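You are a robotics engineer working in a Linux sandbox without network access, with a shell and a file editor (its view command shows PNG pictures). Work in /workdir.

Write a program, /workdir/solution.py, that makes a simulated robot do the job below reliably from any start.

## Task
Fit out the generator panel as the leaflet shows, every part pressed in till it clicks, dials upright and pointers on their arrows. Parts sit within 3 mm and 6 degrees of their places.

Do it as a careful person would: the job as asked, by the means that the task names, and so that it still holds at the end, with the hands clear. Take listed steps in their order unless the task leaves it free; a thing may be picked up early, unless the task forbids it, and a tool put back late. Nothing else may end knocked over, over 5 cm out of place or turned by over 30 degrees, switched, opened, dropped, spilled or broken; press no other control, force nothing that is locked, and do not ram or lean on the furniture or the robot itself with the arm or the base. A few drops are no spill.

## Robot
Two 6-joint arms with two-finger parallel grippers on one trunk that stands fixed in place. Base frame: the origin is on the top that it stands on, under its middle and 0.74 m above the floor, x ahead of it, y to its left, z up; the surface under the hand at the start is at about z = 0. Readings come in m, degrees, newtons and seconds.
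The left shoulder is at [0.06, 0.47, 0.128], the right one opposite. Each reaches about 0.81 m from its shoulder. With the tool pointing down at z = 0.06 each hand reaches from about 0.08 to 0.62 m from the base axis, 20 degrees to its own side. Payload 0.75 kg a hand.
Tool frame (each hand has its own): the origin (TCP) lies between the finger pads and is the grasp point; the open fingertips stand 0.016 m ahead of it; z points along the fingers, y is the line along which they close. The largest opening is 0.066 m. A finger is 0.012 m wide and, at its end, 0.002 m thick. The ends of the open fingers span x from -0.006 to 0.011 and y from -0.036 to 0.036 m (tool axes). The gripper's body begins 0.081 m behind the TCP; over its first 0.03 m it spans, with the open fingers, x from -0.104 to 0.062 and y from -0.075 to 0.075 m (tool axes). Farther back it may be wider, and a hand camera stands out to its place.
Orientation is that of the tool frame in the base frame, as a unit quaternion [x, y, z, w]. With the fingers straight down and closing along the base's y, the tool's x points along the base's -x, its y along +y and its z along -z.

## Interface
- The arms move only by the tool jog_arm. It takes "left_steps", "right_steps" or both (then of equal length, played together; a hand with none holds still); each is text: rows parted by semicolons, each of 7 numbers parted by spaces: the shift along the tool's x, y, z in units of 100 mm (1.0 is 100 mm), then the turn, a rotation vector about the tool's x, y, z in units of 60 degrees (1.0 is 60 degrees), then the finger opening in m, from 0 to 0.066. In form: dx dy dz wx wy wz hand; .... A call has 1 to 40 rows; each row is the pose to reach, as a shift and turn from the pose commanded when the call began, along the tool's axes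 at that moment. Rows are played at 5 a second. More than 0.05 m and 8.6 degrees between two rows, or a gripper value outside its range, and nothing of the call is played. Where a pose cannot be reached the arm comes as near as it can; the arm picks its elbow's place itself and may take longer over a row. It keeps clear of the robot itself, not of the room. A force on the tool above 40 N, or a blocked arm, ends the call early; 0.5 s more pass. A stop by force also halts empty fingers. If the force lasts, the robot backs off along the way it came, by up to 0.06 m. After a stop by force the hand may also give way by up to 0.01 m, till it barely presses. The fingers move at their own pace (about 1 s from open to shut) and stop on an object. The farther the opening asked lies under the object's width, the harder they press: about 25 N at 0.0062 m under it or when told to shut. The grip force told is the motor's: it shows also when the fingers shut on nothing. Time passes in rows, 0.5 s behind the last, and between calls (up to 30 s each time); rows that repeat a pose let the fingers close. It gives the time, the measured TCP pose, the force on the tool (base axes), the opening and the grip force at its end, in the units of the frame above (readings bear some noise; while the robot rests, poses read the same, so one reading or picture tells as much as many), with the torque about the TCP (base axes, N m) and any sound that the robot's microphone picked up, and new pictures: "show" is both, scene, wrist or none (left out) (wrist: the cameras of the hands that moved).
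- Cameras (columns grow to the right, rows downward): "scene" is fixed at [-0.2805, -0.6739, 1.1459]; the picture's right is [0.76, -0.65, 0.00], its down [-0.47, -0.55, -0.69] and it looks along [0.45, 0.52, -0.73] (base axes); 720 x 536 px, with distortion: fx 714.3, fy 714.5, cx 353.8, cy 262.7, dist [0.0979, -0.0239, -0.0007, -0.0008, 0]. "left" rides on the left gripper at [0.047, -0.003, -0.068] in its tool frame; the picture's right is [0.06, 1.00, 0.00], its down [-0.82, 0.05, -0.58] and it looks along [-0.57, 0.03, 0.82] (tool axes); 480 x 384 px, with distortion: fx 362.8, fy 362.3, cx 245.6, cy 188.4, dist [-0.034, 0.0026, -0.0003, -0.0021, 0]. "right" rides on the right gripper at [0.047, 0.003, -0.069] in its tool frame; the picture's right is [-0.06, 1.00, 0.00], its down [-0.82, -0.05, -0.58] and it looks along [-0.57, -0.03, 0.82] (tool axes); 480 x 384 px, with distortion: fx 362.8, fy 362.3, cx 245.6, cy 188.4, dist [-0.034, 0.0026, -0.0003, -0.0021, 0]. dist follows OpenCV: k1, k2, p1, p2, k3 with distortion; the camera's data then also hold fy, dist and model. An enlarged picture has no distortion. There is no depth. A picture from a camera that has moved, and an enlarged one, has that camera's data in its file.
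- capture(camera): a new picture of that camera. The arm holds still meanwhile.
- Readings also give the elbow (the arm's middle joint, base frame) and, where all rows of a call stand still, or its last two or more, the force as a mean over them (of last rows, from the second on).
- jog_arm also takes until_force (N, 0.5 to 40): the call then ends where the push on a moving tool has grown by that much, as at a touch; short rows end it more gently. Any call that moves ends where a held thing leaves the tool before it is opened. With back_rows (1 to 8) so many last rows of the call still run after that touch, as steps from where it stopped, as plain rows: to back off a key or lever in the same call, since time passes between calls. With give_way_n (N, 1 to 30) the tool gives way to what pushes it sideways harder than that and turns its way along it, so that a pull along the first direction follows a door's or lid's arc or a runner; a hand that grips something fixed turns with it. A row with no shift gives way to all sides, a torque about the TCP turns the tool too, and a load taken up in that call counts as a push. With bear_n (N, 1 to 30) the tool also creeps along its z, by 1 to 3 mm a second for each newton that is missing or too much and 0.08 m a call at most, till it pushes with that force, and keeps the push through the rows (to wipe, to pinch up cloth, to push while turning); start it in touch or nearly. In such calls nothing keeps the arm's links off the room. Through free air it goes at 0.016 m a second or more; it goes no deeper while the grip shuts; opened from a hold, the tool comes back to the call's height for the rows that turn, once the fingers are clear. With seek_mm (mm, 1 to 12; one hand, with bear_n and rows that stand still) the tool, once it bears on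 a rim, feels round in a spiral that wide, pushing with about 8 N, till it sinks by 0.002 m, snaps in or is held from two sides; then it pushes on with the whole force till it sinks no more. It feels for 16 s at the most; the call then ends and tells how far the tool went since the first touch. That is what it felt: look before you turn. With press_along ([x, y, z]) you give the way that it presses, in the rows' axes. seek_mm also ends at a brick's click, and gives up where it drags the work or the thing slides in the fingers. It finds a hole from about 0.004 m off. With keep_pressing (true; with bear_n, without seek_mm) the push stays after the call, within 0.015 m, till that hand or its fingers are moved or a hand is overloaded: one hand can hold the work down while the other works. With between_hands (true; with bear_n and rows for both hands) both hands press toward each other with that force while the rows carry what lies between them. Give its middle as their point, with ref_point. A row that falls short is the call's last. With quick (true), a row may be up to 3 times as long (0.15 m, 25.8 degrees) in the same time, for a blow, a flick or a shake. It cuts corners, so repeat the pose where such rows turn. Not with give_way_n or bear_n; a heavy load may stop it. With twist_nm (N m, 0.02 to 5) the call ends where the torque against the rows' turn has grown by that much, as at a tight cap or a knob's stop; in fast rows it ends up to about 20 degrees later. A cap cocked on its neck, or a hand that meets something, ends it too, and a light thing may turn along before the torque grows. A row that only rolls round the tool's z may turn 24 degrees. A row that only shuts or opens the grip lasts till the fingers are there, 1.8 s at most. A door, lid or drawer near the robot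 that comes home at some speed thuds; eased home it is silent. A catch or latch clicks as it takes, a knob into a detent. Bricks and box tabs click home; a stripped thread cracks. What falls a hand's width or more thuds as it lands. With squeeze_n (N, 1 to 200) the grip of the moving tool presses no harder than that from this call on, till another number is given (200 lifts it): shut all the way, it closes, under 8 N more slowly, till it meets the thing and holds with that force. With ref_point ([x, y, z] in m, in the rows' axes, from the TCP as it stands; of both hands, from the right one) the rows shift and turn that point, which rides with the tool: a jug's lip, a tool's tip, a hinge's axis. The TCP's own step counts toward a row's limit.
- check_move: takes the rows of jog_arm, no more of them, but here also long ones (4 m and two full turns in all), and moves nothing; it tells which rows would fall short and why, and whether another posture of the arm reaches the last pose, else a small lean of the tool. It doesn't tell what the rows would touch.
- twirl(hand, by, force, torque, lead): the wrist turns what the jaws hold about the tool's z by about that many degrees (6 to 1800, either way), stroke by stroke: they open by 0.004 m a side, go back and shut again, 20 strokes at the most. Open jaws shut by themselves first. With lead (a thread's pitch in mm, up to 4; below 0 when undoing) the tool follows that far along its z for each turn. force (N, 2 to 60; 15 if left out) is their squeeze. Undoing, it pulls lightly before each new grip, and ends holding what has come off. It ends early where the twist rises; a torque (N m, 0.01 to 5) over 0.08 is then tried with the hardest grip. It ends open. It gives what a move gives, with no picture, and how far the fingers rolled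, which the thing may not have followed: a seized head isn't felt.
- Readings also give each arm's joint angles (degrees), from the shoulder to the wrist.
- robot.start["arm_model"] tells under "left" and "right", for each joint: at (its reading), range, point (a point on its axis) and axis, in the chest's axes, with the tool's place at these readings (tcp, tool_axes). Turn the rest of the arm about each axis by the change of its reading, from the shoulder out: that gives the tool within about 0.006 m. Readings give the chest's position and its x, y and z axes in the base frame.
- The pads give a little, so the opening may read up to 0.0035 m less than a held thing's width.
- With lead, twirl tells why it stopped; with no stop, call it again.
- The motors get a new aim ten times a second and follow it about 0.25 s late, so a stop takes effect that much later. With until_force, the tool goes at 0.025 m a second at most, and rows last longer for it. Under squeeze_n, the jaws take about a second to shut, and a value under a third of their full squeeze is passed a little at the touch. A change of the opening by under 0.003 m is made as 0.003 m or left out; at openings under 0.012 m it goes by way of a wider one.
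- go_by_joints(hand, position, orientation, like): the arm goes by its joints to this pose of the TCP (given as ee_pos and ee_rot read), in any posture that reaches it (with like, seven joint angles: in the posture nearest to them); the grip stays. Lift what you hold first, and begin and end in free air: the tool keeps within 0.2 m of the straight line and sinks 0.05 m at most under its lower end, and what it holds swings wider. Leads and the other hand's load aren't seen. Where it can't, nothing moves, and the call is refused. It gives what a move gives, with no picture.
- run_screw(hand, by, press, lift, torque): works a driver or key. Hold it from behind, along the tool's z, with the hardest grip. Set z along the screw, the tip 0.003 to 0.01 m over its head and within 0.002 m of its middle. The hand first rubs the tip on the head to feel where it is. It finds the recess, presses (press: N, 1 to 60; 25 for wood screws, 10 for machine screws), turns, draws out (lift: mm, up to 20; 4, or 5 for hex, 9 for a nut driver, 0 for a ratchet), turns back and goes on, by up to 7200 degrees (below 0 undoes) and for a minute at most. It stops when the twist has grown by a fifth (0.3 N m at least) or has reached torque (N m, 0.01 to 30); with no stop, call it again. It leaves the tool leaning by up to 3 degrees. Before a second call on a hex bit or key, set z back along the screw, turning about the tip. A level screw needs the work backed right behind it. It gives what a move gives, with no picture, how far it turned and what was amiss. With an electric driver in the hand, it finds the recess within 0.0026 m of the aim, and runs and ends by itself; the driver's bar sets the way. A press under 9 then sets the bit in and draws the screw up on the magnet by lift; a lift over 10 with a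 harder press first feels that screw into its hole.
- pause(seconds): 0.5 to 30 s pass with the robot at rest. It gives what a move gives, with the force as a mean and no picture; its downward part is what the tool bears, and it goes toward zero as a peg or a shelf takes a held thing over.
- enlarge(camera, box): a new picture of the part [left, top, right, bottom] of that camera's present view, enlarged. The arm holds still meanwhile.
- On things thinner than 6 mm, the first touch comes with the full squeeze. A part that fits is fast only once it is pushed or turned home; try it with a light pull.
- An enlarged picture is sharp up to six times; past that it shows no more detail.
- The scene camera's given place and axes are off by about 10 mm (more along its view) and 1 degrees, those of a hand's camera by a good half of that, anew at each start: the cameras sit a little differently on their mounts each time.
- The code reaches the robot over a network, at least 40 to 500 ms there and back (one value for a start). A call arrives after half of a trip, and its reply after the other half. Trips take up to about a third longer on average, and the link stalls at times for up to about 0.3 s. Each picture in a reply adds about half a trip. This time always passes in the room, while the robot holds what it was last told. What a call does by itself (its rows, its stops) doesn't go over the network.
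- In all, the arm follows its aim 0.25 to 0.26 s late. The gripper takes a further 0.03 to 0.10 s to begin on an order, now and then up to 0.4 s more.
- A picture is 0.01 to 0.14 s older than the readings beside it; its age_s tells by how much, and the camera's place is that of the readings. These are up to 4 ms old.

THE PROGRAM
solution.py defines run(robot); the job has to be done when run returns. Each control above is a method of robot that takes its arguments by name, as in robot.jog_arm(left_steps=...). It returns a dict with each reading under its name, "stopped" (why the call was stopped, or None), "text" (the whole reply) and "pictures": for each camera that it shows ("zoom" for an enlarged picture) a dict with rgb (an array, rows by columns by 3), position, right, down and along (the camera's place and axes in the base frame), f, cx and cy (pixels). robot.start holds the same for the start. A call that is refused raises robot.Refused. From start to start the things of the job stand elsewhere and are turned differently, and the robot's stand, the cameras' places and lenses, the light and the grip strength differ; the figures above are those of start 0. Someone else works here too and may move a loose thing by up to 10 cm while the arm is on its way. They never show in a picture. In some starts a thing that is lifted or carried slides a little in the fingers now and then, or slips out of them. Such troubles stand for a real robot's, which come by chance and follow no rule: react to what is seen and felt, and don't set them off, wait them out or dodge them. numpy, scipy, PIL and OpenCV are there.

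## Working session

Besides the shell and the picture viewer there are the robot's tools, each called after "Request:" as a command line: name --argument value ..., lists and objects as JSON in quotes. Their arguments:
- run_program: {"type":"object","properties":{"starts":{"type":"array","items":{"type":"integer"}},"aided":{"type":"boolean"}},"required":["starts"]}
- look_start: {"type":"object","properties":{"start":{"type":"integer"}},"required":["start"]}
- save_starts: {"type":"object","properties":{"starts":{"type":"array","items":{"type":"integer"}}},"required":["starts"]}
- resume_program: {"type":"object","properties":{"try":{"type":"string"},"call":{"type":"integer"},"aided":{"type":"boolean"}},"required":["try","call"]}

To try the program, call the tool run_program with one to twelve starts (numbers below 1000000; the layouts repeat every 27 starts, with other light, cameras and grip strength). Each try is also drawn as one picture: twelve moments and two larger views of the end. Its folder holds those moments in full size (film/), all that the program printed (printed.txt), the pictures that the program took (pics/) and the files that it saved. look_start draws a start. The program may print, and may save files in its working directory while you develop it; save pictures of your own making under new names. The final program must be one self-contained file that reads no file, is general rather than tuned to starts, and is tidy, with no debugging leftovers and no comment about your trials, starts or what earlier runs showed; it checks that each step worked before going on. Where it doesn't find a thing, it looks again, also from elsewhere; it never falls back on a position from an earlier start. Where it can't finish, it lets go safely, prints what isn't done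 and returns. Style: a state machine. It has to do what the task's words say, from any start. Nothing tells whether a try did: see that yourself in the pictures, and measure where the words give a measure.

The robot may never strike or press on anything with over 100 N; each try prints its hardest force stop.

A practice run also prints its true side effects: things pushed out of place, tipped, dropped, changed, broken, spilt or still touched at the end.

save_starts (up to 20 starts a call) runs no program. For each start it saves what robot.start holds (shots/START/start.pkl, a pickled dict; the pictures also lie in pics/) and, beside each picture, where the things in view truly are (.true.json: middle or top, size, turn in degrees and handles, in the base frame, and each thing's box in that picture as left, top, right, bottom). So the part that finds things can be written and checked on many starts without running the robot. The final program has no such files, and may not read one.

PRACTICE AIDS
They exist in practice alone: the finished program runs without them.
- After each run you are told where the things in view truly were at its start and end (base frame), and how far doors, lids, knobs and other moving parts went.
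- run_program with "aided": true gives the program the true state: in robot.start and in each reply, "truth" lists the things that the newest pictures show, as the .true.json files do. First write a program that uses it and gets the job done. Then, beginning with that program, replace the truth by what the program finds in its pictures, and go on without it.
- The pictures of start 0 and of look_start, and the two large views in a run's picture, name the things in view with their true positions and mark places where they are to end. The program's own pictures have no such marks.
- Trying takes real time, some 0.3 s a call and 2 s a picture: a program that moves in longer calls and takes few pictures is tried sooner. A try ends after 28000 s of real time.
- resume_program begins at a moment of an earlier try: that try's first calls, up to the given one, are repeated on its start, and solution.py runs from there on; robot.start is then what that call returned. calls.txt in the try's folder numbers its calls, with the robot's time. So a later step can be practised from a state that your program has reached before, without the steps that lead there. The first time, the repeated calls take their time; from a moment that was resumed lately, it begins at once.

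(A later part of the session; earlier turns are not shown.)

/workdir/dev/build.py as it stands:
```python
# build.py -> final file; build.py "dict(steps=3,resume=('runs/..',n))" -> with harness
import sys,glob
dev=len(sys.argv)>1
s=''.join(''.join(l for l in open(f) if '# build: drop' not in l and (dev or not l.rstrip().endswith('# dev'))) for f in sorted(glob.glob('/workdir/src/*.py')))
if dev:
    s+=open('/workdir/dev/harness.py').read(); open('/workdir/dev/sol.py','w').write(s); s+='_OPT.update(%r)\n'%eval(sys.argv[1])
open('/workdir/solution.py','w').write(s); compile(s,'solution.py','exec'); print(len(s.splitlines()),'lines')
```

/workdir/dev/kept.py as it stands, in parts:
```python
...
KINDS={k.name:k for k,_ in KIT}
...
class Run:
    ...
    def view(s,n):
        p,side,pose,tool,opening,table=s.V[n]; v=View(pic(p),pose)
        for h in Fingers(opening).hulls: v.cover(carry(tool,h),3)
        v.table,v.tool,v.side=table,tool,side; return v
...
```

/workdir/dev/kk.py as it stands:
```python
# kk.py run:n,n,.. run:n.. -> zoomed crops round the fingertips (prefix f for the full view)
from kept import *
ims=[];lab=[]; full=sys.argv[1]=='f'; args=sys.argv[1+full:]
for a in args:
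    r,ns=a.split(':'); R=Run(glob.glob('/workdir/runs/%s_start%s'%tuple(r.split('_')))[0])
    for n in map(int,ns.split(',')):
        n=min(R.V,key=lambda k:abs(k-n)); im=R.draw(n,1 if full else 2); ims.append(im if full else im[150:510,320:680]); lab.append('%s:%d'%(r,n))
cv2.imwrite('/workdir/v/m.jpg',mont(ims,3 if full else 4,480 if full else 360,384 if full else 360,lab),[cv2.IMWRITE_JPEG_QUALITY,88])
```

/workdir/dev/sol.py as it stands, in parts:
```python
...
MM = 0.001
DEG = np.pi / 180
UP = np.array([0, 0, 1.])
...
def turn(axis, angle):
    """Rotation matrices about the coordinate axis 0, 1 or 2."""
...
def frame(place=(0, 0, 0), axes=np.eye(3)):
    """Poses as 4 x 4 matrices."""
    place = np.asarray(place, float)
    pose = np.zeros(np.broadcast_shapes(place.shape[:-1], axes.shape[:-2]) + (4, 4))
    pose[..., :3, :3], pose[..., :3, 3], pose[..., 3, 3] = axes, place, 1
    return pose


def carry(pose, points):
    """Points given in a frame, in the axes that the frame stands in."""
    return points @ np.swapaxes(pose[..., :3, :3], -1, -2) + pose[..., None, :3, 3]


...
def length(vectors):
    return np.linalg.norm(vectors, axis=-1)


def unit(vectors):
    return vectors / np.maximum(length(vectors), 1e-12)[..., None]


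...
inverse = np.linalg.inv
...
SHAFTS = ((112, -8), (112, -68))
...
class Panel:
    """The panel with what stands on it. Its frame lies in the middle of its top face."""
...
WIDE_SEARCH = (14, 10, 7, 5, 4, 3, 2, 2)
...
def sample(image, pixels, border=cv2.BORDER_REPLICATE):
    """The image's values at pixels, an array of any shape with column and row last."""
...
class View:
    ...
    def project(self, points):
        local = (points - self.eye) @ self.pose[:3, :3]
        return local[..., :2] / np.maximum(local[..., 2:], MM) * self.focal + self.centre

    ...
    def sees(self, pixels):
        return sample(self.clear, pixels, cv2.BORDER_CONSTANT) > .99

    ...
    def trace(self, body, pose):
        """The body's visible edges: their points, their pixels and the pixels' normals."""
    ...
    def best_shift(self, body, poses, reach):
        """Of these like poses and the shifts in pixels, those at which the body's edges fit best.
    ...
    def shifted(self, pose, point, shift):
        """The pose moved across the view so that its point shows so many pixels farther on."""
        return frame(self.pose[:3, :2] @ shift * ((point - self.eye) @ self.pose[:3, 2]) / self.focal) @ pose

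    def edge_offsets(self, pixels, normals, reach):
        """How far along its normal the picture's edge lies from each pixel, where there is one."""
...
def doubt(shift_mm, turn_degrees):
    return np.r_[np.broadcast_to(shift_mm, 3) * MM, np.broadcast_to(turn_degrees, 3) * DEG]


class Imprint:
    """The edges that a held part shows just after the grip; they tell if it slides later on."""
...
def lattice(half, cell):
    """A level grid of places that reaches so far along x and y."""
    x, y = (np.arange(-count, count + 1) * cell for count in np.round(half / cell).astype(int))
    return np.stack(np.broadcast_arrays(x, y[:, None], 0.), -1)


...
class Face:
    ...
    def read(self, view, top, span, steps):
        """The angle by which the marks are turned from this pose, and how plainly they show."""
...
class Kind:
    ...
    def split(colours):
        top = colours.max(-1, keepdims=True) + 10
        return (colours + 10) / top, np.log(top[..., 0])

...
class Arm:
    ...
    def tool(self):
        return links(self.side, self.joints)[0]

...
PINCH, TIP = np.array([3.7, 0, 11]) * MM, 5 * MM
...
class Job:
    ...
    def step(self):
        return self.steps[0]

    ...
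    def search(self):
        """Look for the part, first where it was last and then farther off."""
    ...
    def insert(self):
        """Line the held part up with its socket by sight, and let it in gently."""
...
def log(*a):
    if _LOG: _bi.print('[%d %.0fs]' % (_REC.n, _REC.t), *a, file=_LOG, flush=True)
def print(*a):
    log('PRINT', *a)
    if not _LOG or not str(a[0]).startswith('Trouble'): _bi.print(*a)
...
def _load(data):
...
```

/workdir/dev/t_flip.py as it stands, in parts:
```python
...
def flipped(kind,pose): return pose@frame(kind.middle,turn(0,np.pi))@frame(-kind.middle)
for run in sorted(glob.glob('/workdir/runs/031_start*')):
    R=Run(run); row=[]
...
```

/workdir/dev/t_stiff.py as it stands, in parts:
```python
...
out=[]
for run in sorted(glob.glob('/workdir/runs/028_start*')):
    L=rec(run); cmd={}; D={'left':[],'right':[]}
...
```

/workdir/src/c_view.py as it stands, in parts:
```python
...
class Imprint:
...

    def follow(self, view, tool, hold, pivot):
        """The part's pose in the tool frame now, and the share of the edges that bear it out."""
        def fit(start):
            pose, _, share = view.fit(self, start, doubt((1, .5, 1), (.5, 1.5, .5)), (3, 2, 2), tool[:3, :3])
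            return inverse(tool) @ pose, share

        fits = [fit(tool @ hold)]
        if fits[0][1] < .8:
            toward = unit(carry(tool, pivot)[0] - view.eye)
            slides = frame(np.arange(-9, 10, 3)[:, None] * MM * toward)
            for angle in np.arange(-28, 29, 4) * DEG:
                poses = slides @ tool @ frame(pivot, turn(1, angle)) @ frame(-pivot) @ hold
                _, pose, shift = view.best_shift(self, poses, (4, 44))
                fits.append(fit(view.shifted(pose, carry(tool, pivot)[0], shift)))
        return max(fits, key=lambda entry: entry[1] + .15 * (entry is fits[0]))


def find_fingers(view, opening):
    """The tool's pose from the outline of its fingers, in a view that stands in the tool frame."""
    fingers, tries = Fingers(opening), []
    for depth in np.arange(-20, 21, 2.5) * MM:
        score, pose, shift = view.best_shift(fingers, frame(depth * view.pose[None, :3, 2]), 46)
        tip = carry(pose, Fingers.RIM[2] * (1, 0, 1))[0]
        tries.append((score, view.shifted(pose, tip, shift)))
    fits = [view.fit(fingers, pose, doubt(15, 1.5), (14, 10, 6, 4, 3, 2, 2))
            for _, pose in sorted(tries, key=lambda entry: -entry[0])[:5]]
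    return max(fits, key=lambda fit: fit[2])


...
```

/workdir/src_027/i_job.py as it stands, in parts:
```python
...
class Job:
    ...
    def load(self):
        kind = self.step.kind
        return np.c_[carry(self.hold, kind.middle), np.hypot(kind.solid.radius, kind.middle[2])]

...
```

```bash
cd /workdir; awk '/^\[1017 /{f=1} /^\[1039 /{f=0} f' runs/031_start23/log.txt | cut -c1-150;  awk '/^\[1062 /{f=1} /^\[1073 /{f=0} f' runs/031_start23/log.txt | cut -c1-150; cd dev; python3 kk.py 031_23:1012,1022,1028,1037,1050,1057,1064,1072
```

```text
[1017 1548s] hold 75 share 0.80 [-0.27 -0.01  0.88 -0.05  0.32 -0.  ] opening 24.6
[1017 1548s] == insert black knob cpu 95
[1020 1557s] hold 75 share 0.89 [ 0.1  -0.06 -0.47  0.16 -0.27 -0.  ] opening 24.6
[1020 1557s] face 0.95 turned -0.0
[1020 1557s] panel share 0.89 [-0.05  0.51  1.24  0.59  0.46  0.22]
[1023 1560s] hold 75 share 0.91 [ 0.02 -0.   -0.06  0.05 -0.01  0.  ] opening 24.6
[1023 1560s] face 0.95 turned -0.5
[1023 1560s] panel share 0.97 [-0.29 -0.49  1.07  0.08  0.37 -0.27]
[1026 1564s] at mouth [-0.34 -0.15 -0.91 -0.04 -0.14  0.04]
[1027 1565s] dipped 3.1 [-0.7   0.47 -3.9   0.16  0.03  0.02]
[1028 1568s] sought 8.4
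[1029 1568s] hold 75 share 0.95 [-0.07 -0.01 -0.01 -0.05 -0.38 -0.  ] opening 24.6
[1029 1568s] face 0.94 turned -0.0
[1029 1568s] panel share 0.89 [ 0.05 -0.08 -0.04  0.12  0.02  0.03]
[1029 1568s] entered 8.0 [-0.53  0.45  5.98] tilt 0.2
[1029 1568s] == press black knob cpu 96
[1029 1568s] askew 0.1
[1031 1571s] lowered 1.3
[1032 1574s] bear 12 [-0.1   0.18 -0.98] drift [-0.05 -0.04 -0.59 -0.67 -0.16 -0.18] [3.5, -6.9, 15.6]
[1033 1577s]    < jog_arm heard: snap
[1033 1577s] bear 18 [-0.1   0.18 -0.98] drift [-0.61  0.35 -4.6  -1.36 -0.68 -0.58] [6.2, -8.1, 20.4]
[1034 1578s] pressed True short -3.1
[1037 1582s] == verify black knob cpu 96
[1038 1582s] verify True paint 0.80 share 0.76 [-0.4   0.07  1.72 -0.02 -0.81  6.  ]
[1038 1582s] == choose grey knob cpu 97
[1038 1582s] == examine grey knob cpu 97
[1041 1589s] study right [('grey knob', 0.56, 1.0)]
[1041 1589s] == pick grey knob cpu 97
[1041 1589s] leg grey knob [ 363. -196.    8.] 1.0 right lean -5 roll 0 w 24+16 gap 24.0 None [0. 0. 1.]
[1043 1594s] confirm share 0.73 paint 0.76 [-0.84  0.08 -0.36  0.   -0.   -0.  ]
[1047 1600s] at grasp [ 0.71 -0.17  0.37 -0.21  0.32  0.45]
[1049 1601s] grip share 0.75 [-0.21  0.02  0.88  0.2   0.24 -0.07] opening 24.6
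[1052 1604s] hold 66 share 0.83 [-0.04  0.04  0.05 -0.01 -0.03  0.  ] opening 24.6
[1052 1604s] == insert grey knob cpu 98
[1055 1612s] hold 66 share 0.68 [ 0.18 -0.01 -0.28  0.03  0.12 -0.  ] opening 24.6
[1055 1612s] face 0.82 turned 0.5
[1055 1612s] panel share 0.68 [ 0.08  0.18  0.67 -0.12 -0.07  0.04]
[1058 1615s] hold 66 share 0.71 [ 0.04 -0.   -0.11  0.02 -0.15 -0.  ] opening 24.6
[1058 1615s] face 0.83 turned -0.0
[1058 1615s] panel share 0.58 [-0.33  0.33  0.42  0.64 -0.56  0.3 ]
[1061 1619s] at mouth [-0.5   0.02 -1.14  0.09  0.38 -0.25]
[1062 1621s] dipped 2.2 [ 1.01 -0.23 -4.83 -0.27  0.06  0.06]
[1063 1624s] sought 7.5
[1064 1624s] hold 66 share 0.55 [ 0.14 -0.21 -0.22  0.09 -0.52 -0.01] opening 24.2
[1064 1624s] face 0.82 turned -2.5
[1064 1624s] panel share 0.61 [ 0.06  0.26  0.27  0.16 -0.33  0.05]
[1064 1624s] entered 6.9 [-0.   -0.43  7.05] tilt 0.7
[1064 1624s] == press grey knob cpu 99
[1064 1624s] askew -2.5
[1066 1628s] lowered 2.1
[1067 1630s]    < jog_arm heard: snap
[1067 1630s] bear 12 [-0.07 -0.29 -0.95] drift [-0.31  0.09 -0.54  0.44 -0.18  0.08] [3.5, 6.5, 19.7]
[1068 1631s] pressed True short 1.5
[1071 1635s] == verify grey knob cpu 99
[1072 1635s] verify True paint 0.78 share 0.78 [ 0.28 -0.16  0.73 -0.06  0.04 -3.  ]
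[1072 1635s] == choose  cpu 100
[1072 1635s] == finish  cpu 100
[1073 1640s] PRINT All parts are in.
[1073 1640s] real 2101 s, cpu 100 s, 274 MB
[1062 1621s] dipped 2.2 [ 1.01 -0.23 -4.83 -0.27  0.06  0.06]
[1063 1624s] sought 7.5
[1064 1624s] hold 66 share 0.55 [ 0.14 -0.21 -0.22  0.09 -0.52 -0.01] opening 24.2
[1064 1624s] face 0.82 turned -2.5
[1064 1624s] panel share 0.61 [ 0.06  0.26  0.27  0.16 -0.33  0.05]
[1064 1624s] entered 6.9 [-0.   -0.43  7.05] tilt 0.7
[1064 1624s] == press grey knob cpu 99
[1064 1624s] askew -2.5
[1066 1628s] lowered 2.1
[1067 1630s]    < jog_arm heard: snap
[1067 1630s] bear 12 [-0.07 -0.29 -0.95] drift [-0.31  0.09 -0.54  0.44 -0.18  0.08] [3.5, 6.5, 19.7]
[1068 1631s] pressed True short 1.5
[1071 1635s] == verify grey knob cpu 99
[1072 1635s] verify True paint 0.78 share 0.78 [ 0.28 -0.16  0.73 -0.06  0.04 -3.  ]
[1072 1635s] == choose  cpu 100
[1072 1635s] == finish  cpu 100
```

View /workdir/v/m.jpg

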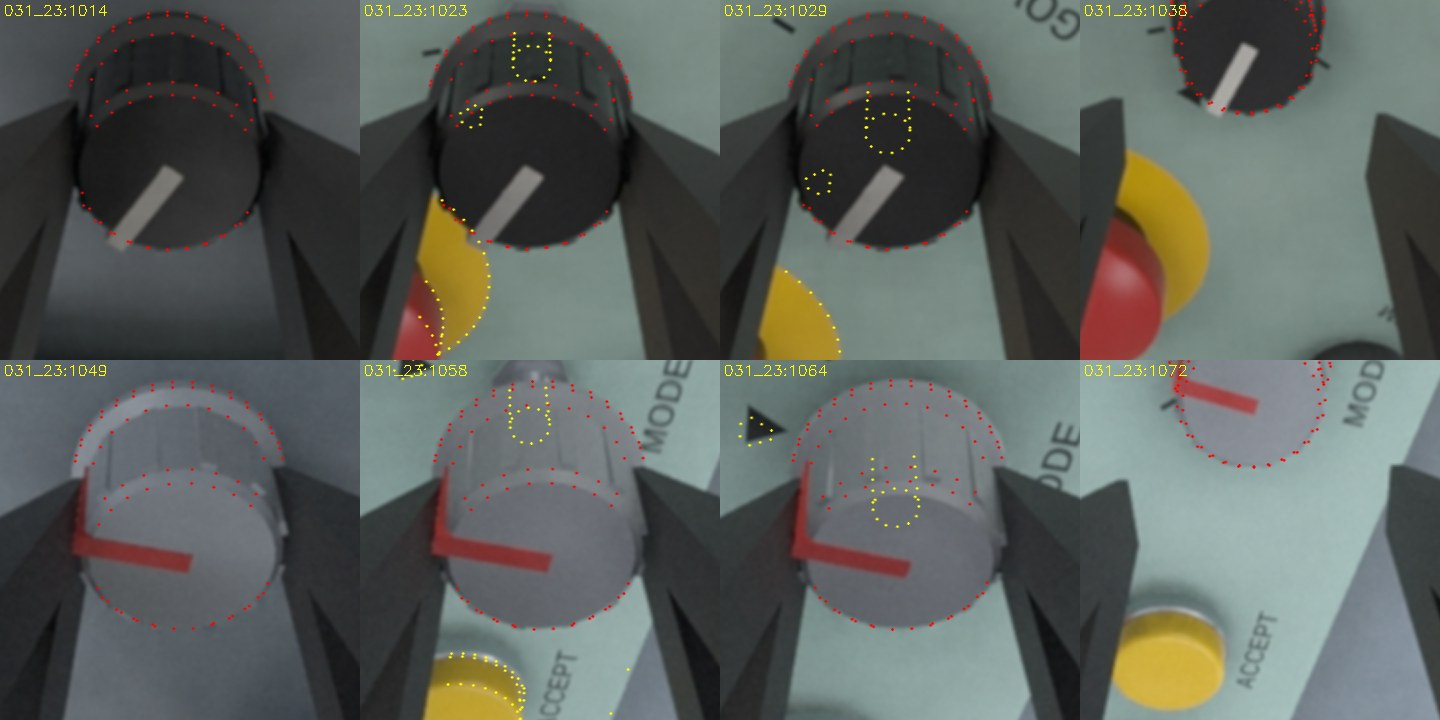

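```bash
cd /workdir/dev; cat > t_hold.py <<'E'
# replay imprint chains; print the candidates' plain and sharp scores where they differ
from kept import *
def sharp(view,imp,pose,s=.5):
    _,px,nr=view.trace(imp,pose)
    if len(px)<12: return 0
    off,found=view.edge_offsets(px,nr,2); return np.mean(found*np.exp(-(off/s)**2))
def cands(imp,view,tool,hold,pivot):
    def fit(start):
        pose,_,share=view.fit(imp,start,doubt((1,.5,1),(.5,1.5,.5)),(3,2,2),tool[:3,:3]); return inverse(tool)@pose,share,sharp(view,imp,pose)
    fits=[fit(tool@hold)]
    if fits[0][1]<.8:
        toward=unit(carry(tool,pivot)[0]-view.eye); slides=frame(np.arange(-9,10,3)[:,None]*MM*toward)
        for angle in np.arange(-28,29,4)*DEG:
            poses=slides@tool@frame(pivot,turn(1,angle))@frame(-pivot)@hold
            _,pose,shift=view.best_shift(imp,poses,(4,44)); fits.append(fit(view.shifted(pose,carry(tool,pivot)[0],shift)))
    return fits
out=[]
for run in sorted(glob.glob('/workdir/runs/028_start*')+glob.glob('/workdir/runs/031_start*')):
    R=Run(run); L=open(run+'/log.txt').read()
    for n,tag,name,pose in R.K:
        if tag=='grip':
            v=R.view(n); imp=Imprint(v,KINDS[name].solid,pose); hold=inverse(v.tool)@pose
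        if tag=='hold':
            v=R.view(n); F=cands(imp,v,v.tool,hold,PINCH)
            touched=bool(re.search(r'(dipped|sought)[^\n]*\n(\[[^\n]*<[^\n]*\n)?\[%d '%n,L)) if (re:=__import__('re')) else 0
            rec=[]
            for h,sh,sp in F:
                m=h@inverse(hold); rec.append((*((carry(m,PINCH)[0]-PINCH)/MM),Rotation.from_matrix(m[:3,:3]).as_rotvec()[1]/DEG,sh,sp))
            out.append((run.split('/')[-1].replace('start',''),n,name,touched,len(imp.marks[0]),v.tool[2,:3],np.array(rec)))
            hold=inverse(v.tool)@pose
pickle.dump(out,open('holds.pkl','wb'))
E
time python3 t_hold.py; cat > t_hold2.py <<'E'
import pickle,numpy as np
np.set_printoptions(suppress=True,precision=2,linewidth=200)
O=pickle.load(open('holds.pkl','rb'))
A=np.array([o[6][0] for o in O if len(o[6])==1]); print(len(O),len(A),np.quantile(A[:,5],[0,.05,.5,.95]))
f=lambda r:'(%4.1f,%4.1f,%3.0f) %.2f/%.2f'%(r[0],r[2],r[3],r[4],r[5])
for run,n,name,touched,cnt,up,rec in O:
    if len(rec)==1: continue
    old=np.argmax(rec[:,4]+.15*(np.arange(len(rec))==0)); new=1+np.argmax(rec[1:,5])
    big=lambda r:abs(r[3])>3 or np.hypot(r[0],r[2])>1.2
    if old or big(rec[new]) and rec[new,5]>rec[0,5]+.02: print('%-7s %4d %-6s%s %2d stay %s | old %s | sharp %s  g(%.1f)'%(run,n,name.split()[-1][:6],'*' if touched else ' ',cnt,f(rec[0]),f(rec[old]) if old else '-',f(rec[new]) if new!=old else '=',-up[0]))
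E
python3 t_hold2.py
```

```text
1555 1311 [0.4  0.58 0.76 0.91]
028_0    351 bulb  * 25 stay (-0.1, 0.0, -1) 0.44/0.21 | old (-0.4,-4.1,  0) 1.00/0.84 | sharp =  g(-0.0)
028_0    672 lens  * 45 stay ( 0.0,-0.4,  1) 0.36/0.14 | old ( 1.9,-4.9,-19) 0.77/0.57 | sharp =  g(-0.1)
028_0    682 lens  * 45 stay (-0.3, 0.2, -1) 0.67/0.45 | old - | sharp (-1.7, 2.7,  1) 0.68/0.53  g(-0.4)
028_0    800 button  56 stay ( 0.1,-0.1,  1) 0.73/0.44 | old - | sharp (-2.2, 6.0, 11) 0.82/0.56  g(-0.7)
028_0    803 button  56 stay ( 0.1,-0.2,  1) 0.79/0.53 | old - | sharp (-1.3, 3.6,  0) 0.77/0.56  g(-0.7)
028_0    913 button  52 stay ( 0.2,-0.4,  0) 0.69/0.47 | old - | sharp (-1.8, 2.2, 20) 0.75/0.49  g(-0.7)
028_10   997 button  60 stay (-0.1,-0.3, -0) 0.78/0.53 | old - | sharp (-3.2, 3.9,  0) 0.85/0.58  g(-0.2)
028_10  1057 button  43 stay ( 0.2,-0.0,  1) 0.74/0.43 | old - | sharp (-4.6, 7.1,  1) 0.72/0.52  g(0.7)
028_10  1060 button  43 stay ( 0.0, 0.1,  0) 0.72/0.49 | old - | sharp (-5.1, 6.8, -1) 0.74/0.52  g(-0.6)
028_10  1141 button  57 stay (-0.2, 0.8,  1) 0.68/0.40 | old - | sharp ( 1.5,-3.2, 16) 0.66/0.47  g(-0.6)
028_10  1191 button  56 stay (-0.1, 0.8, -0) 0.68/0.38 | old - | sharp (-2.1, 5.2,  1) 0.79/0.51  g(-0.7)
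028_10  1194 button  56 stay (-0.1, 0.0, -0) 0.68/0.44 | old ( 0.1, 0.6, -6) 0.84/0.42 | sharp (-0.1, 0.9, -4) 0.84/0.55  g(-0.7)
028_14   193 gauge * 124 stay ( 0.4,-0.2,  1) 0.61/0.32 | old - | sharp (-1.0,-0.5,  8) 0.72/0.44  g(-0.1)
028_14   452 bulb  * 27 stay (-0.1, 0.0, -1) 0.74/0.57 | old - | sharp (-1.7, 3.0,  8) 0.85/0.59  g(0.0)
028_14   980 button  55 stay ( 0.4, 0.2, -1) 0.71/0.38 | old - | sharp (-4.1, 8.2, -3) 0.76/0.48  g(-0.6)
028_2    382 bulb    26 stay ( 0.1,-0.1,  0) 0.73/0.66 | old (-2.6, 5.9, -4) 0.92/0.57 | sharp ( 0.1,-0.1,  0) 0.73/0.66  g(0.8)
028_2    847 button* 56 stay (-0.6, 0.8, -0) 0.77/0.49 | old - | sharp ( 0.1, 0.8,-12) 0.82/0.56  g(-0.2)
028_2   1138 knob  * 78 stay ( 0.5,-1.1, -2) 0.34/0.20 | old ( 0.5,-2.0,-15) 0.74/0.37 | sharp ( 0.1,-1.1,-14) 0.71/0.42  g(-0.0)
028_22   252 button* 51 stay (-0.3, 0.9,  0) 0.43/0.27 | old ( 0.5,-0.5,  7) 0.82/0.58 | sharp =  g(0.2)
028_22   811 button  58 stay ( 0.1, 0.0, -1) 0.53/0.31 | old ( 0.2, 3.8,  0) 0.97/0.78 | sharp =  g(-0.0)
028_22   867 button  44 stay ( 0.3, 0.4,  0) 0.51/0.31 | old (-4.6, 7.5, 15) 0.70/0.47 | sharp ( 0.8, 0.8, -0) 0.65/0.48  g(-0.6)
028_22   870 button  44 stay (-0.0,-0.0, -1) 0.70/0.39 | old ( 0.3, 3.1,-16) 0.86/0.52 | sharp (-0.4,-0.3, -3) 0.84/0.57  g(-0.4)
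028_22   945 button  43 stay ( 0.0,-0.0,  0) 0.63/0.49 | old (-2.0, 1.6,  0) 0.86/0.50 | sharp (-2.7, 4.5,-11) 0.74/0.51  g(-0.6)
028_3    174 gauge   86 stay ( 0.1, 0.3, -0) 0.38/0.19 | old ( 0.7, 1.8,  3) 0.83/0.44 | sharp ( 0.5, 2.4, -3) 0.81/0.54  g(-0.3)
028_3    296 bulb    32 stay ( 0.1,-0.1,  0) 0.75/0.50 | old - | sharp (-1.0, 2.8,  4) 0.81/0.56  g(0.8)
028_3    528 bulb    24 stay (-0.2, 0.3, -0) 0.79/0.48 | old - | sharp (-1.2, 3.0,  4) 0.75/0.57  g(0.8)
028_3    558 bulb  * 27 stay ( 0.4,-0.1,  0) 0.35/0.28 | old (-1.2,-1.1, -4) 0.85/0.56 | sharp =  g(0.0)
028_3    679 lens  * 46 stay (-0.3, 0.0, -0) 0.34/0.23 | old ( 1.4, 4.9,  3) 0.70/0.48 | sharp =  g(-0.4)
028_3    705 lens  * 46 stay (-0.1,-0.9, -0) 0.67/0.46 | old - | sharp ( 1.8,-6.9, -1) 0.82/0.55  g(-0.4)
028_3    718 lens  * 46 stay ( 0.0,-0.1,  0) 0.65/0.47 | old - | sharp ( 1.1,-3.6, -2) 0.75/0.53  g(-0.4)
028_3    724 lens    46 stay ( 0.1,-0.5, -0) 0.65/0.45 | old - | sharp (-0.0,-5.2,-16) 0.71/0.50  g(-0.4)
028_3    727 lens    46 stay (-0.0, 0.0, -0) 0.67/0.45 | old - | sharp (-0.3,-4.7,-16) 0.73/0.54  g(-0.4)
028_3    814 button  46 stay ( 0.5,-0.2,  1) 0.61/0.40 | old - | sharp (-0.3, 3.4,-13) 0.67/0.44  g(-0.6)
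028_3    922 button  45 stay ( 0.1,-0.9, -1) 0.51/0.30 | old (-0.9,-1.3,  0) 0.98/0.74 | sharp =  g(0.7)
028_3    967 button  61 stay (-0.3, 0.5,  0) 0.75/0.45 | old - | sharp ( 0.7,-0.5,-24) 0.77/0.49  g(-0.2)
028_3   1042 button  62 stay (-0.4, 1.6, -0) 0.54/0.33 | old (-0.0, 3.9,  0) 0.89/0.62 | sharp =  g(-0.0)
031_12   258 button  57 stay ( 0.3,-0.3, -1) 0.40/0.29 | old (-1.9, 1.9,  0) 0.94/0.71 | sharp =  g(-0.2)
031_12   366 bulb    24 stay ( 0.0, 0.0,  0) 0.38/0.28 | old ( 3.5,-4.4,  5) 0.67/0.38 | sharp (-7.5, 5.9,-16) 0.64/0.40  g(-0.0)
031_12   405 bulb    26 stay ( 0.6, 0.0,  1) 0.40/0.18 | old (-0.5, 2.9,  0) 1.00/0.73 | sharp =  g(-0.0)
031_12   590 lens    29 stay ( 0.5,-0.3,  0) 0.25/0.11 | old (-0.0, 4.3,  0) 1.00/0.73 | sharp =  g(-0.0)
031_12   632 lens  * 42 stay ( 0.0,-0.1, -3) 0.66/0.36 | old (-0.4, 0.1, -5) 0.87/0.58 | sharp =  g(-0.0)
031_12   681 lens    47 stay (-0.1, 0.2,  0) 0.32/0.18 | old (-0.3, 4.1, -0) 0.81/0.61 | sharp =  g(-0.0)
031_12   723 lens  * 35 stay ( 0.4,-0.3, -2) 0.52/0.29 | old (-0.5, 0.2, -5) 0.97/0.76 | sharp =  g(-0.1)
031_14   196 gauge * 124 stay ( 0.5, 0.0,  2) 0.44/0.23 | old (-1.0, 0.1,  8) 0.83/0.62 | sharp =  g(0.0)
031_14   914 button  57 stay (-0.2, 0.7, -1) 0.72/0.50 | old - | sharp (-0.3, 1.2,  0) 0.80/0.53  g(-0.7)
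031_2    178 gauge * 125 stay ( 0.2,-0.8, -0) 0.35/0.20 | old ( 0.8, 0.5,-12) 0.70/0.35 | sharp ( 0.2,-0.1, -7) 0.67/0.44  g(0.1)
031_2    183 gauge   125 stay ( 0.0,-0.3,  1) 0.71/0.38 | old - | sharp ( 0.1,-1.1,  4) 0.74/0.45  g(-0.1)
031_2    336 bulb    28 stay ( 0.2,-0.3,  0) 0.64/0.45 | old - | sharp (-1.4, 2.6,  4) 0.79/0.48  g(0.8)
031_2    339 bulb    28 stay ( 0.1,-0.2,  1) 0.64/0.41 | old (-1.1, 2.1, -1) 0.82/0.42 | sharp (-0.4, 0.8, -3) 0.79/0.50  g(0.8)
031_2    367 bulb  * 26 stay ( 0.0,-0.1, -0) 0.69/0.61 | old ( 2.0,-2.2,  6) 0.92/0.48 | sharp ( 5.2,-7.5,-13) 0.86/0.59  g(-0.2)
031_2    372 bulb    26 stay (-0.3, 0.5,  0) 0.69/0.46 | old (-3.5, 4.7, -5) 0.88/0.65 | sharp =  g(-0.1)
031_2    559 bulb  * 26 stay ( 0.0, 0.0, -0) 0.73/0.64 | old (-0.7, 0.5, -4) 0.91/0.49 | sharp ( 0.0, 0.0, -0) 0.73/0.64  g(-0.0)
031_2   1085 knob  * 80 stay (-1.1, 0.7, -1) 0.61/0.30 | old (-0.1,-0.2, -7) 0.80/0.43 | sharp (-1.5, 1.2, -2) 0.68/0.44  g(-0.1)
031_2   1096 knob  * 80 stay ( 0.3,-0.6, -3) 0.56/0.37 | old (-0.1,-0.2, -5) 0.74/0.48 | sharp =  g(-0.2)
031_23   392 bulb    25 stay ( 0.1,-0.1, -0) 0.79/0.54 | old - | sharp ( 1.6,-2.5, -0) 0.88/0.62  g(0.8)
031_23   420 bulb    28 stay ( 0.6, 0.1,  2) 0.43/0.17 | old (-0.3, 2.7,  1) 0.96/0.67 | sharp =  g(0.0)
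031_23   479 bulb    24 stay (-0.1, 0.2,  1) 0.62/0.50 | old - | sharp ( 0.8,-3.0,  4) 0.71/0.54  g(0.8)
031_23   719 lens    47 stay ( 0.7,-0.6, -1) 0.64/0.35 | old ( 0.0, 2.0,  0) 0.83/0.58 | sharp =  g(-0.1)
031_23   965 button  55 stay ( 0.2,-0.0, -0) 0.71/0.43 | old - | sharp (-1.3, 3.7,  0) 0.71/0.46  g(-0.6)
031_23  1064 knob  * 66 stay ( 0.2,-0.2, -1) 0.55/0.33 | old - | sharp ( 1.6,-1.9,  0) 0.59/0.38  g(0.1)
031_26   316 bulb  * 25 stay (-0.2, 0.5, -0) 0.64/0.53 | old ( 4.0,-8.1,-16) 0.89/0.50 | sharp ( 1.3,-6.3, -1) 0.82/0.59  g(0.0)
031_26   321 bulb    25 stay ( 0.0,-0.1, -0) 0.50/0.35 | old (-1.7, 9.4, 17) 0.88/0.82 | sharp =  g(-0.3)
031_26   418 bulb  * 27 stay (-0.2,-0.2,  1) 0.52/0.34 | old (-5.8,-6.9, -2) 0.76/0.40 | sharp (-3.6,-9.3, 15) 0.70/0.48  g(0.0)
031_26   423 bulb    27 stay (-0.1, 0.3,  1) 0.71/0.51 | old ( 5.8,-7.5,  2) 0.95/0.79 | sharp =  g(-0.0)
031_26   603 bulb    28 stay ( 0.1, 0.0, -0) 0.11/0.07 | old (-11.0,-0.5,-21) 0.64/0.39 | sharp =  g(-0.1)
031_26   687 bulb  * 29 stay (-0.6, 0.2, -1) 0.52/0.29 | old ( 2.5,-5.6, -7) 0.80/0.57 | sharp =  g(0.1)
031_26   692 bulb    29 stay ( 0.1,-0.1,  1) 0.44/0.36 | old ( 5.4, 7.2,-11) 0.65/0.41 | sharp =  g(-0.0)
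031_26   698 bulb  * 29 stay ( 0.3, 0.2,  2) 0.56/0.31 | old - | sharp ( 7.7,-5.4,-27) 0.62/0.46  g(-0.2)
031_26   703 bulb    29 stay (-0.4, 0.1,  0) 0.31/0.18 | old ( 2.2, 5.7,  5) 0.68/0.39 | sharp ( 4.8, 0.0,-10) 0.59/0.46  g(-0.2)
031_26   708 bulb  * 29 stay (-0.1, 0.1,  0) 0.57/0.32 | old - | sharp ( 2.3,-9.6, -1) 0.67/0.47  g(-0.1)
031_26   799 bulb  * 26 stay (-0.3, 0.6, -1) 0.54/0.31 | old (-0.7, 6.8,  3) 0.73/0.43 | sharp (-0.4, 6.6,  1) 0.65/0.43  g(0.0)
031_26   867 bulb    26 stay ( 0.0, 0.0,  0) 0.69/0.48 | old - | sharp (-1.2, 3.5, -4) 0.69/0.50  g(-0.7)
031_26   900 bulb  * 26 stay (-0.2, 0.0,  0) 0.42/0.28 | old (-1.8,-9.1, 16) 0.71/0.42 | sharp (-0.4,-11.7,  8) 0.65/0.48  g(0.0)
031_26   905 bulb    26 stay ( 0.0,-0.0, -0) 0.59/0.41 | old ( 0.1,-4.2,-16) 0.83/0.64 | sharp =  g(0.3)
031_26   946 bulb  * 26 stay ( 0.2,-0.6,  1) 0.69/0.29 | old - | sharp ( 1.6,-6.0,  4) 0.58/0.50  g(0.0)
031_26  2306 lens  * 46 stay ( 0.3,-0.5,  1) 0.76/0.54 | old (-0.2, 0.2,  3) 0.91/0.66 | sharp =  g(-0.0)
031_26  2499 button  55 stay ( 0.1,-0.1,  0) 0.75/0.61 | old (-1.2,-0.0,-16) 0.90/0.52 | sharp (-0.3,-0.9,-13) 0.81/0.52  g(-0.2)
031_26  2508 button* 55 stay (-0.3, 0.5,  0) 0.69/0.42 | old ( 0.4, 0.8, 19) 0.85/0.57 | sharp =  g(-0.4)
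031_26  2519 button* 55 stay (-0.2, 1.1, -1) 0.64/0.38 | old - | sharp ( 1.7,-1.8,-12) 0.71/0.49  g(-0.1)
031_6    407 bulb    29 stay (-0.2, 0.3,  0) 0.72/0.36 | old - | sharp ( 1.6,-2.0,  5) 0.67/0.41  g(-0.3)
031_6    431 bulb    27 stay ( 0.3,-0.6, -1) 0.58/0.36 | old ( 1.4,-3.0, -4) 0.77/0.43 | sharp ( 3.7,-7.4, -8) 0.73/0.44  g(0.8)
031_6    846 button  35 stay ( 0.3, 0.0,  1) 0.74/0.46 | old - | sharp (-2.4, 1.7, 16) 0.83/0.55  g(-0.6)
031_6    849 button  35 stay ( 0.2,-0.2,  0) 0.74/0.49 | old - | sharp (-2.6, 1.4, 16) 0.80/0.56  g(-0.6)
031_7    183 gauge * 99 stay ( 0.6,-0.5, -1) 0.60/0.29 | old ( 0.9,-0.4, -6) 0.77/0.42 | sharp ( 0.6, 0.0, -8) 0.73/0.53  g(-0.2)
031_7    194 gauge * 99 stay ( 0.4,-0.2, -3) 0.78/0.48 | old - | sharp ( 0.3,-0.0, -4) 0.78/0.56  g(-0.3)
031_7    246 buzzer  128 stay (-0.2, 0.3,  1) 0.33/0.16 | old ( 0.1, 8.2,  0) 0.91/0.77 | sharp ( 0.1, 8.2,  0) 0.91/0.77  g(0.0)
031_7    343 bulb    24 stay ( 0.1,-0.2,  0) 0.75/0.51 | old - | sharp (-4.0, 8.2, -5) 0.79/0.56  g(-0.6)
031_7    370 bulb  * 30 stay ( 0.0,-0.1, -0) 0.77/0.54 | old - | sharp ( 4.6,-7.7,-11) 0.77/0.58  g(0.0)
031_7    496 bulb    25 stay (-0.0, 0.0,  0) 0.71/0.47 | old - | sharp ( 0.2, 0.3, -4) 0.71/0.50  g(0.8)
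031_7    636 lens  * 44 stay ( 0.1,-0.7,  1) 0.70/0.49 | old ( 0.1,-0.4,  7) 0.95/0.77 | sharp =  g(-0.1)
031_7    982 button  31 stay (-0.1, 0.5, -0) 0.71/0.44 | old - | sharp (-1.0, 2.1, -4) 0.74/0.48  g(-0.6)
031_8    119 meter   133 stay (-0.3,-0.2,  1) 0.40/0.28 | old ( 0.7, 6.0, -2) 0.75/0.43 | sharp (-2.3,11.5,-11) 0.65/0.47  g(0.0)
031_8    163 gauge   91 stay (-0.3, 1.6, -0) 0.31/0.16 | old (-2.0, 3.9, -6) 0.83/0.38 | sharp (-2.8, 3.7,  8) 0.76/0.55  g(-0.5)
031_8    187 gauge   102 stay (-0.1, 0.5,  1) 0.45/0.25 | old (-0.1, 4.9,  1) 0.85/0.57 | sharp =  g(-0.1)
031_8    309 bulb    24 stay ( 0.5, 0.3,  0) 0.50/0.42 | old (-0.2, 4.1,  4) 0.96/0.59 | sharp ( 0.8, 1.5,  1) 0.88/0.60  g(0.8)
031_8    551 bulb  * 28 stay (-0.0, 0.1, -0) 0.62/0.48 | old - | sharp ( 1.7,-2.3, -7) 0.62/0.53  g(-0.0)
031_8    619 lens  * 38 stay ( 0.1, 0.0, -1) 0.76/0.60 | old - | sharp (-0.5,-0.1, -5) 0.89/0.66  g(-0.3)
031_8    899 button  58 stay ( 0.1,-0.0,  0) 0.56/0.42 | old (-0.4, 2.1, -7) 0.81/0.50 | sharp (-1.3, 3.8,  1) 0.72/0.51  g(-0.7)
031_8    999 knob  * 73 stay (-0.2,-0.1,  2) 0.53/0.41 | old (-0.3,-0.5,  8) 0.75/0.44 | sharp =  g(0.2)
031_8   1010 knob  * 73 stay (-0.6, 0.8,  2) 0.57/0.29 | old - | sharp (-0.4,-0.1,  8) 0.68/0.40  g(0.3)
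real	1m20.719s
user	1m16.795s
sys	0m1.712s
```

```bash
cd /workdir; cat dev/sub.py; python3 - <<'E'
import sys; sys.path.insert(0,'dev')
from sub import sub
s=open('src/c_view.py').read()
a=s.index('    def follow(self, view, tool, hold, pivot):'); b=s.index('def find_fingers')
s=s[:a]+'''    def follow(self, view, tool, hold, pivot):
        """The part's pose in the tool frame now, and how closely its edges bear that out (0 to 1).

        A part may slide up or down between the pads, and tilt about the line between them.
        """
        def fit(start, cost):
            pose = view.fit(self, start, doubt(.5, (.5, 1.5, .5)), (2, 2, 2), tool[:3, :3])[0]
            offsets, found = view.edge_offsets(*view.trace(self, pose)[1:], 2)
            closeness = (found * np.exp(-(2 * offsets) ** 2)).sum() / max(len(found), 12)
            return closeness - cost, inverse(tool) @ pose, closeness

        fits = [fit(tool @ hold, 0)]
        if fits[0][0] < .65:
            slides = frame(np.arange(-12, 12, .5)[:, None] * MM * UP)
            for degrees in range(-28, 29, 4):
                poses = slides @ tool @ frame(pivot, turn(1, degrees * DEG)) @ frame(-pivot) @ hold
                _, pose, shift = view.best_shift(self, poses, (2, 3))
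                start = view.shifted(pose, carry(tool, pivot)[0], shift)
                fits.append(fit(start, .08 + .003 * abs(degrees)))
        return max(fits, key=lambda entry: entry[0])[1:]


'''+s[b:]
open('src/c_view.py','w').write(s)
E
python3 dev/build.py "dict()"; cd dev; cat > t_hold.py <<'E'
from kept import *
import re
for run in sorted(sum((glob.glob('/workdir/runs/%s_start*'%a) for a in sys.argv[1:]),[])):
    R=Run(run); L=open(run+'/log.txt').read(); row=[]
    for n,tag,name,pose in R.K:
        if tag=='grip':
            v=R.view(n); imp=Imprint(v,KINDS[name].solid,pose); hold=first=inverse(v.tool)@pose
        if tag=='hold':
            v=R.view(n); h,sc=imp.follow(v,v.tool,hold,PINCH)
            touched=bool(re.search(r'(dipped|sought)[^\n]*\n(\[[^\n]*<[^\n]*\n)?\[%d '%n,L))
            m=h@inverse(hold); d=(carry(m,PINCH)[0]-PINCH)/MM; a=Rotation.from_matrix(m[:3,:3]).as_rotvec()[1]/DEG
            if length(d)>1.2 or abs(a)>3 or sc<.4: row.append('%d %s%s(%.1f,%.1f,%.0f)%.2f'%(n,name.split()[-1][:4],'*'*touched,d[0],d[2],a,sc))
            if sc>.3: hold=h
    print(run[-11:].replace('start',''),' | '.join(row))
E
python3 t_hold.py 028 031
```

```text
def sub(f,a,b,n=1):
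    s=open('/workdir/src/'+f).read(); assert s.count(a)>=1,(f,a); open('/workdir/src/'+f,'w').write(s.replace(a,b,n))
2268 lines
/028_0 351 bulb*(-0.2,-4.4,0)0.80 | 672 lens*(0.2,-2.2,-16)0.52
028_10 1141 butt(-0.1,0.4,0)0.40 | 1191 butt(-0.4,1.7,-4)0.50
028_14 193 gaug*(-0.6,-0.4,5)0.50 | 237 buzz*(0.4,-0.6,-3)0.72 | 860 lens*(-0.6,-0.6,-3)0.74 | 980 butt(0.4,0.3,-1)0.38
/028_2 847 butt*(-0.8,1.4,-3)0.62 | 1138 knob*(0.1,-1.1,-14)0.42
028_22 252 butt*(0.5,-0.6,7)0.58 | 811 butt(0.2,3.8,0)0.78 | 867 butt(-3.9,6.3,16)0.44 | 870 butt(-2.1,2.1,-3)0.54
/028_3 174 gaug(0.3,2.8,-4)0.47 | 177 gaug(0.0,-0.7,4)0.64 | 558 bulb*(-0.1,-2.3,-1)0.63 | 679 lens*(0.2,-1.0,-16)0.47 | 814 butt(0.4,-0.0,0)0.37 | 922 butt(-1.0,-1.2,0)0.74 | 1042 butt(-0.0,4.0,0)0.63
031_12 258 butt(-1.7,1.5,1)0.67 | 366 bulb(0.0,0.0,0)0.27 | 384 bulb(-1.0,-0.1,13)0.55 | 405 bulb(-0.4,2.8,0)0.74 | 515 bulb(-0.6,1.9,1)0.75 | 590 lens(-0.2,4.7,0)0.72 | 632 lens*(-0.4,0.1,-5)0.59 | 681 lens(-0.4,4.2,0)0.60 | 723 lens*(-0.4,0.1,-5)0.77 | 974 butt(-0.8,2.1,0)0.70 | 1051 knob*(0.1,-0.3,-3)0.60
031_14 196 gaug*(-1.0,0.0,8)0.62 | 865 butt*(0.1,0.2,-5)0.70
/031_2 178 gaug*(0.5,-0.3,-8)0.41 | 339 bulb(-0.1,0.1,1)0.39 | 1074 knob*(0.1,-0.3,-4)0.53 | 1085 knob*(-0.3,0.2,-6)0.45 | 1096 knob*(-0.1,-0.3,-5)0.48
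031_23 420 bulb(0.2,1.7,0)0.70 | 476 bulb(0.4,0.2,0)0.40 | 719 lens(0.0,2.0,0)0.59 | 1064 knob*(0.0,-0.0,-1)0.35
031_26 418 bulb*(-0.6,2.6,0)0.43 | 423 bulb(0.9,0.4,-9)0.51 | 431 bulb(0.6,-3.6,-8)0.40 | 434 bulb(0.1,-0.1,0)0.40 | 603 bulb(0.4,-11.9,-4)0.39 | 606 bulb(-0.4,0.8,4)0.68 | 687 bulb*(-0.3,0.0,0)0.28 | 692 bulb(-0.4,-2.3,-20)0.41 | 698 bulb*(1.2,-3.7,0)0.44 | 703 bulb(-0.0,-0.0,0)0.32 | 708 bulb*(0.0,0.0,0)0.37 | 799 bulb*(0.5,3.9,1)0.54 | 900 bulb*(-0.7,-12.0,-4)0.57 | 946 bulb*(-0.2,-0.1,1)0.34 | 2508 butt*(-1.5,2.1,0)0.60
/031_6 407 bulb(-1.2,1.5,-0)0.46 | 431 bulb(0.2,-0.4,-0)0.35 | 434 bulb(-0.1,-0.1,-0)0.36 | 486 bulb(0.2,0.0,0)0.38 | 768 butt(-1.0,2.8,-0)0.82 | 846 butt(-4.6,4.1,0)0.53
/031_7 183 gaug*(0.6,-0.1,-8)0.53 | 246 buzz(0.1,8.3,0)0.77 | 493 bulb(0.1,-0.2,3)0.51 | 636 lens*(0.1,-0.4,7)0.78
/031_8 119 mete(0.1,6.2,-1)0.75 | 163 gaug(-2.8,3.8,8)0.55 | 187 gaug(-0.1,5.0,0)0.57 | 309 bulb(0.8,1.3,1)0.64 | 902 butt(-0.5,1.4,1)0.63 | 1004 knob(0.1,-0.1,0)0.36 | 1010 knob*(-0.6,-0.6,13)0.36
```

```bash
cd /workdir/dev; cat > t_jit.py <<'E'
from kept import *; from sol import _load
import collections
J=collections.defaultdict(list)
for run in sorted(glob.glob('/workdir/runs/031_start*')):
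    R=Run(run); S=R.S
    for i,(n,st,data) in enumerate(S[:-1]):
        if st!='insert': continue
        job=_load(data); seat=job.step.seat[:3,3]
        P=[(m,carry(p,seat)[0]) for m,tag,name,p in R.K if tag=='panel' and n<m<=S[i+1][0]]
        g=carry(job.bench.panel.pose,seat)[0]
        J[job.step.kind.name+' %d'%(seat[0]*1e3)].append((length((P[0][1]-g)[:2]),length((P[1][1]-P[0][1])[:2]),abs(P[1][1]-P[0][1])[2],length((P[-1][1]-P[1][1])[:2]),run[-2:],P[0][0]))
for k,v in J.items():
    A=np.array([e[:4] for e in v])*1e3; print('%-22s'%k,np.median(A,0).round(1),A.max(0).round(1),[e[4:] for e in v if e[1]>.001])
E
python3 t_jit.py; python3 kk.py f 031_26:3150,3153,3164 031_8:990,993 031_23:1058
```

```text
speed meter -118       [0.6 0.3 0.4 0.2] [1.2 0.7 0.7 0.6] []
oil gauge -42          [0.7 0.2 0.4 0.3] [1.6 0.9 1.1 0.8] []
buzzer 30              [0.7 0.3 0.1 0.5] [2.2 0.4 0.4 1.9] []
mushroom button 112    [0.7 0.3 0.2 0.3] [1.6 0.6 0.7 0.5] []
bulb -128              [0.6 0.2 0.3 0.2] [1.9 0.4 0.7 0.5] []
bulb -73               [0.9 0.2 0.3 0.2] [1.7 0.5 0.6 0.4] []
bulb -18               [1.2 0.3 0.2 0.3] [1.6 0.5 0.9 0.6] []
bulb 37                [1.1 0.3 0.2 0.3] [1.8 0.4 0.9 0.5] []
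white lens -128        [1.1 0.2 0.5 0.5] [1.8 0.4 0.9 0.8] []
green lens -73         [0.7 0.2 0.2 0.3] [1.  0.4 0.6 0.5] []
orange lens -18        [1.  0.2 0.3 0.3] [1.8 0.4 1.3 0.6] []
red lens 37            [0.8 0.3 0.2 0.4] [1.9 1.1 1.  1.6] [('14', 764)]
blue button -128       [1.  0.6 0.4 0.4] [2.2 1.3 1.4 4.4] [('23', 776)]
green button -73       [0.7 0.3 0.6 0.3] [1.1 0.5 0.9 1.3] []
red button -18         [0.7 0.5 0.3 0.8] [1.4 1.  1.5 1.5] [('26', 2499)]
yellow button 37       [1.2 0.6 0.3 0.3] [2.  0.9 1.2 0.9] []
black knob 112         [0.7 0.4 0.2 0.4] [1.8 0.9 1.  0.8] []
grey knob 112          [0.6 0.5 1.3 0.4] [1.7 3.  2.7 0.7] [('26', 3150), ('t8', 990)]
```

View /workdir/v/m.jpg

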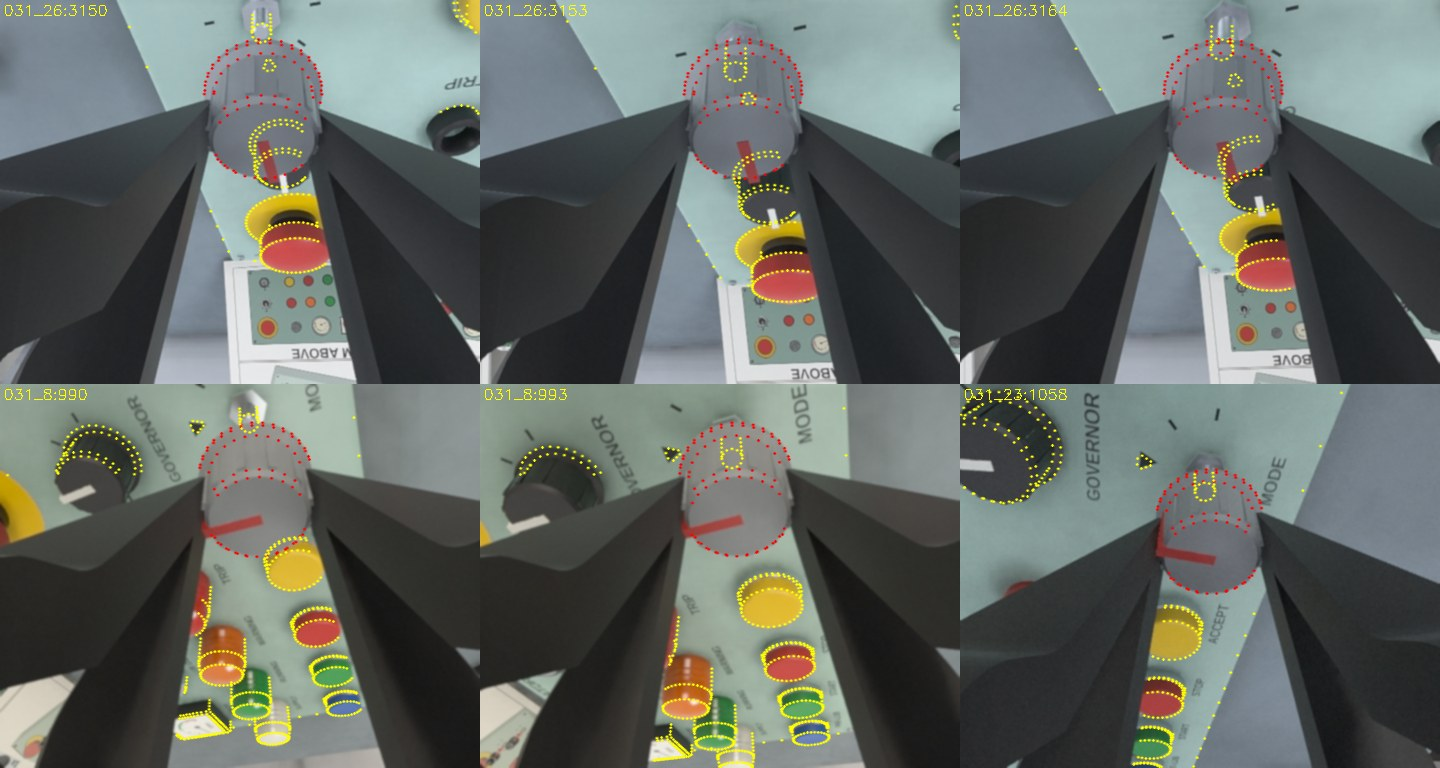

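```bash
cd /workdir/dev; cat > t_rect.py <<'E'
from kept import *; from sol import _load
acc=0; cnt=0; P=Panel()
g=lattice(np.array([.165,.11]),.00025)[::-1]
for run in sorted(glob.glob('/workdir/runs/031_start*')):
    R=Run(run); job=_load(R.S[1][2]); n0=R.S[1][0]
    for n in [n for n in R.V if n<n0][:16]:
        v=R.view(n); pose,_,share=v.fit(P,job.bench.panel.pose,doubt(15,3),WIDE_SEARCH)
        if share<.8: continue
        px=v.project(g@pose[:3,:3].T+pose[:3,3]); s=v.sees(px)*np.exp(-length(g@pose[:3,:3].T+pose[:3,3]-v.eye)/.03)
        acc=acc+sample(v.rgb,px)*s[...,None]; cnt=cnt+s
im=np.uint8(acc/np.maximum(cnt,1e-12)[...,None]); np.save('rect.npy',im); cv2.imwrite('/workdir/v/m.jpg',im[...,::-1])
gray=im.mean(2); dark=np.uint8(gray<cv2.medianBlur(np.uint8(gray),31)*.75)
n,l,st,c=cv2.connectedComponentsWithStats(dark)
for i in range(1,n):
    x,y=(c[i,0]-660)/4,(440-c[i,1])/4
    for sx,sy in SHAFTS:
        r=np.hypot(x-sx,y-sy)
        if 14<r<24 and y-sy>-12:
            yy,xx=np.nonzero(l==i); rr=np.hypot((xx-660)/4-sx,(440-yy)/4-sy); print(sy,'ang %.1f r %.1f..%.1f area %.1f'%(np.degrees(np.arctan2(x-sx,y-sy)),rr.min(),rr.max(),st[i,4]/16))
E
python3 t_rect.py
```

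```text
-8 ang 0.0 r 17.0..22.1 area 17.8
-8 ang 44.9 r 16.8..19.8 area 3.4
-8 ang -44.9 r 16.8..19.8 area 3.3
-8 ang -89.6 r 16.8..19.8 area 2.9
-8 ang 89.9 r 16.8..19.8 area 3.5
-68 ang 0.0 r 17.0..22.1 area 17.6
-68 ang 44.7 r 16.8..19.8 area 3.2
-68 ang -44.7 r 16.8..19.8 area 3.0
-68 ang -89.6 r 16.8..19.5 area 2.9
-68 ang 89.6 r 16.8..19.8 area 3.1
```

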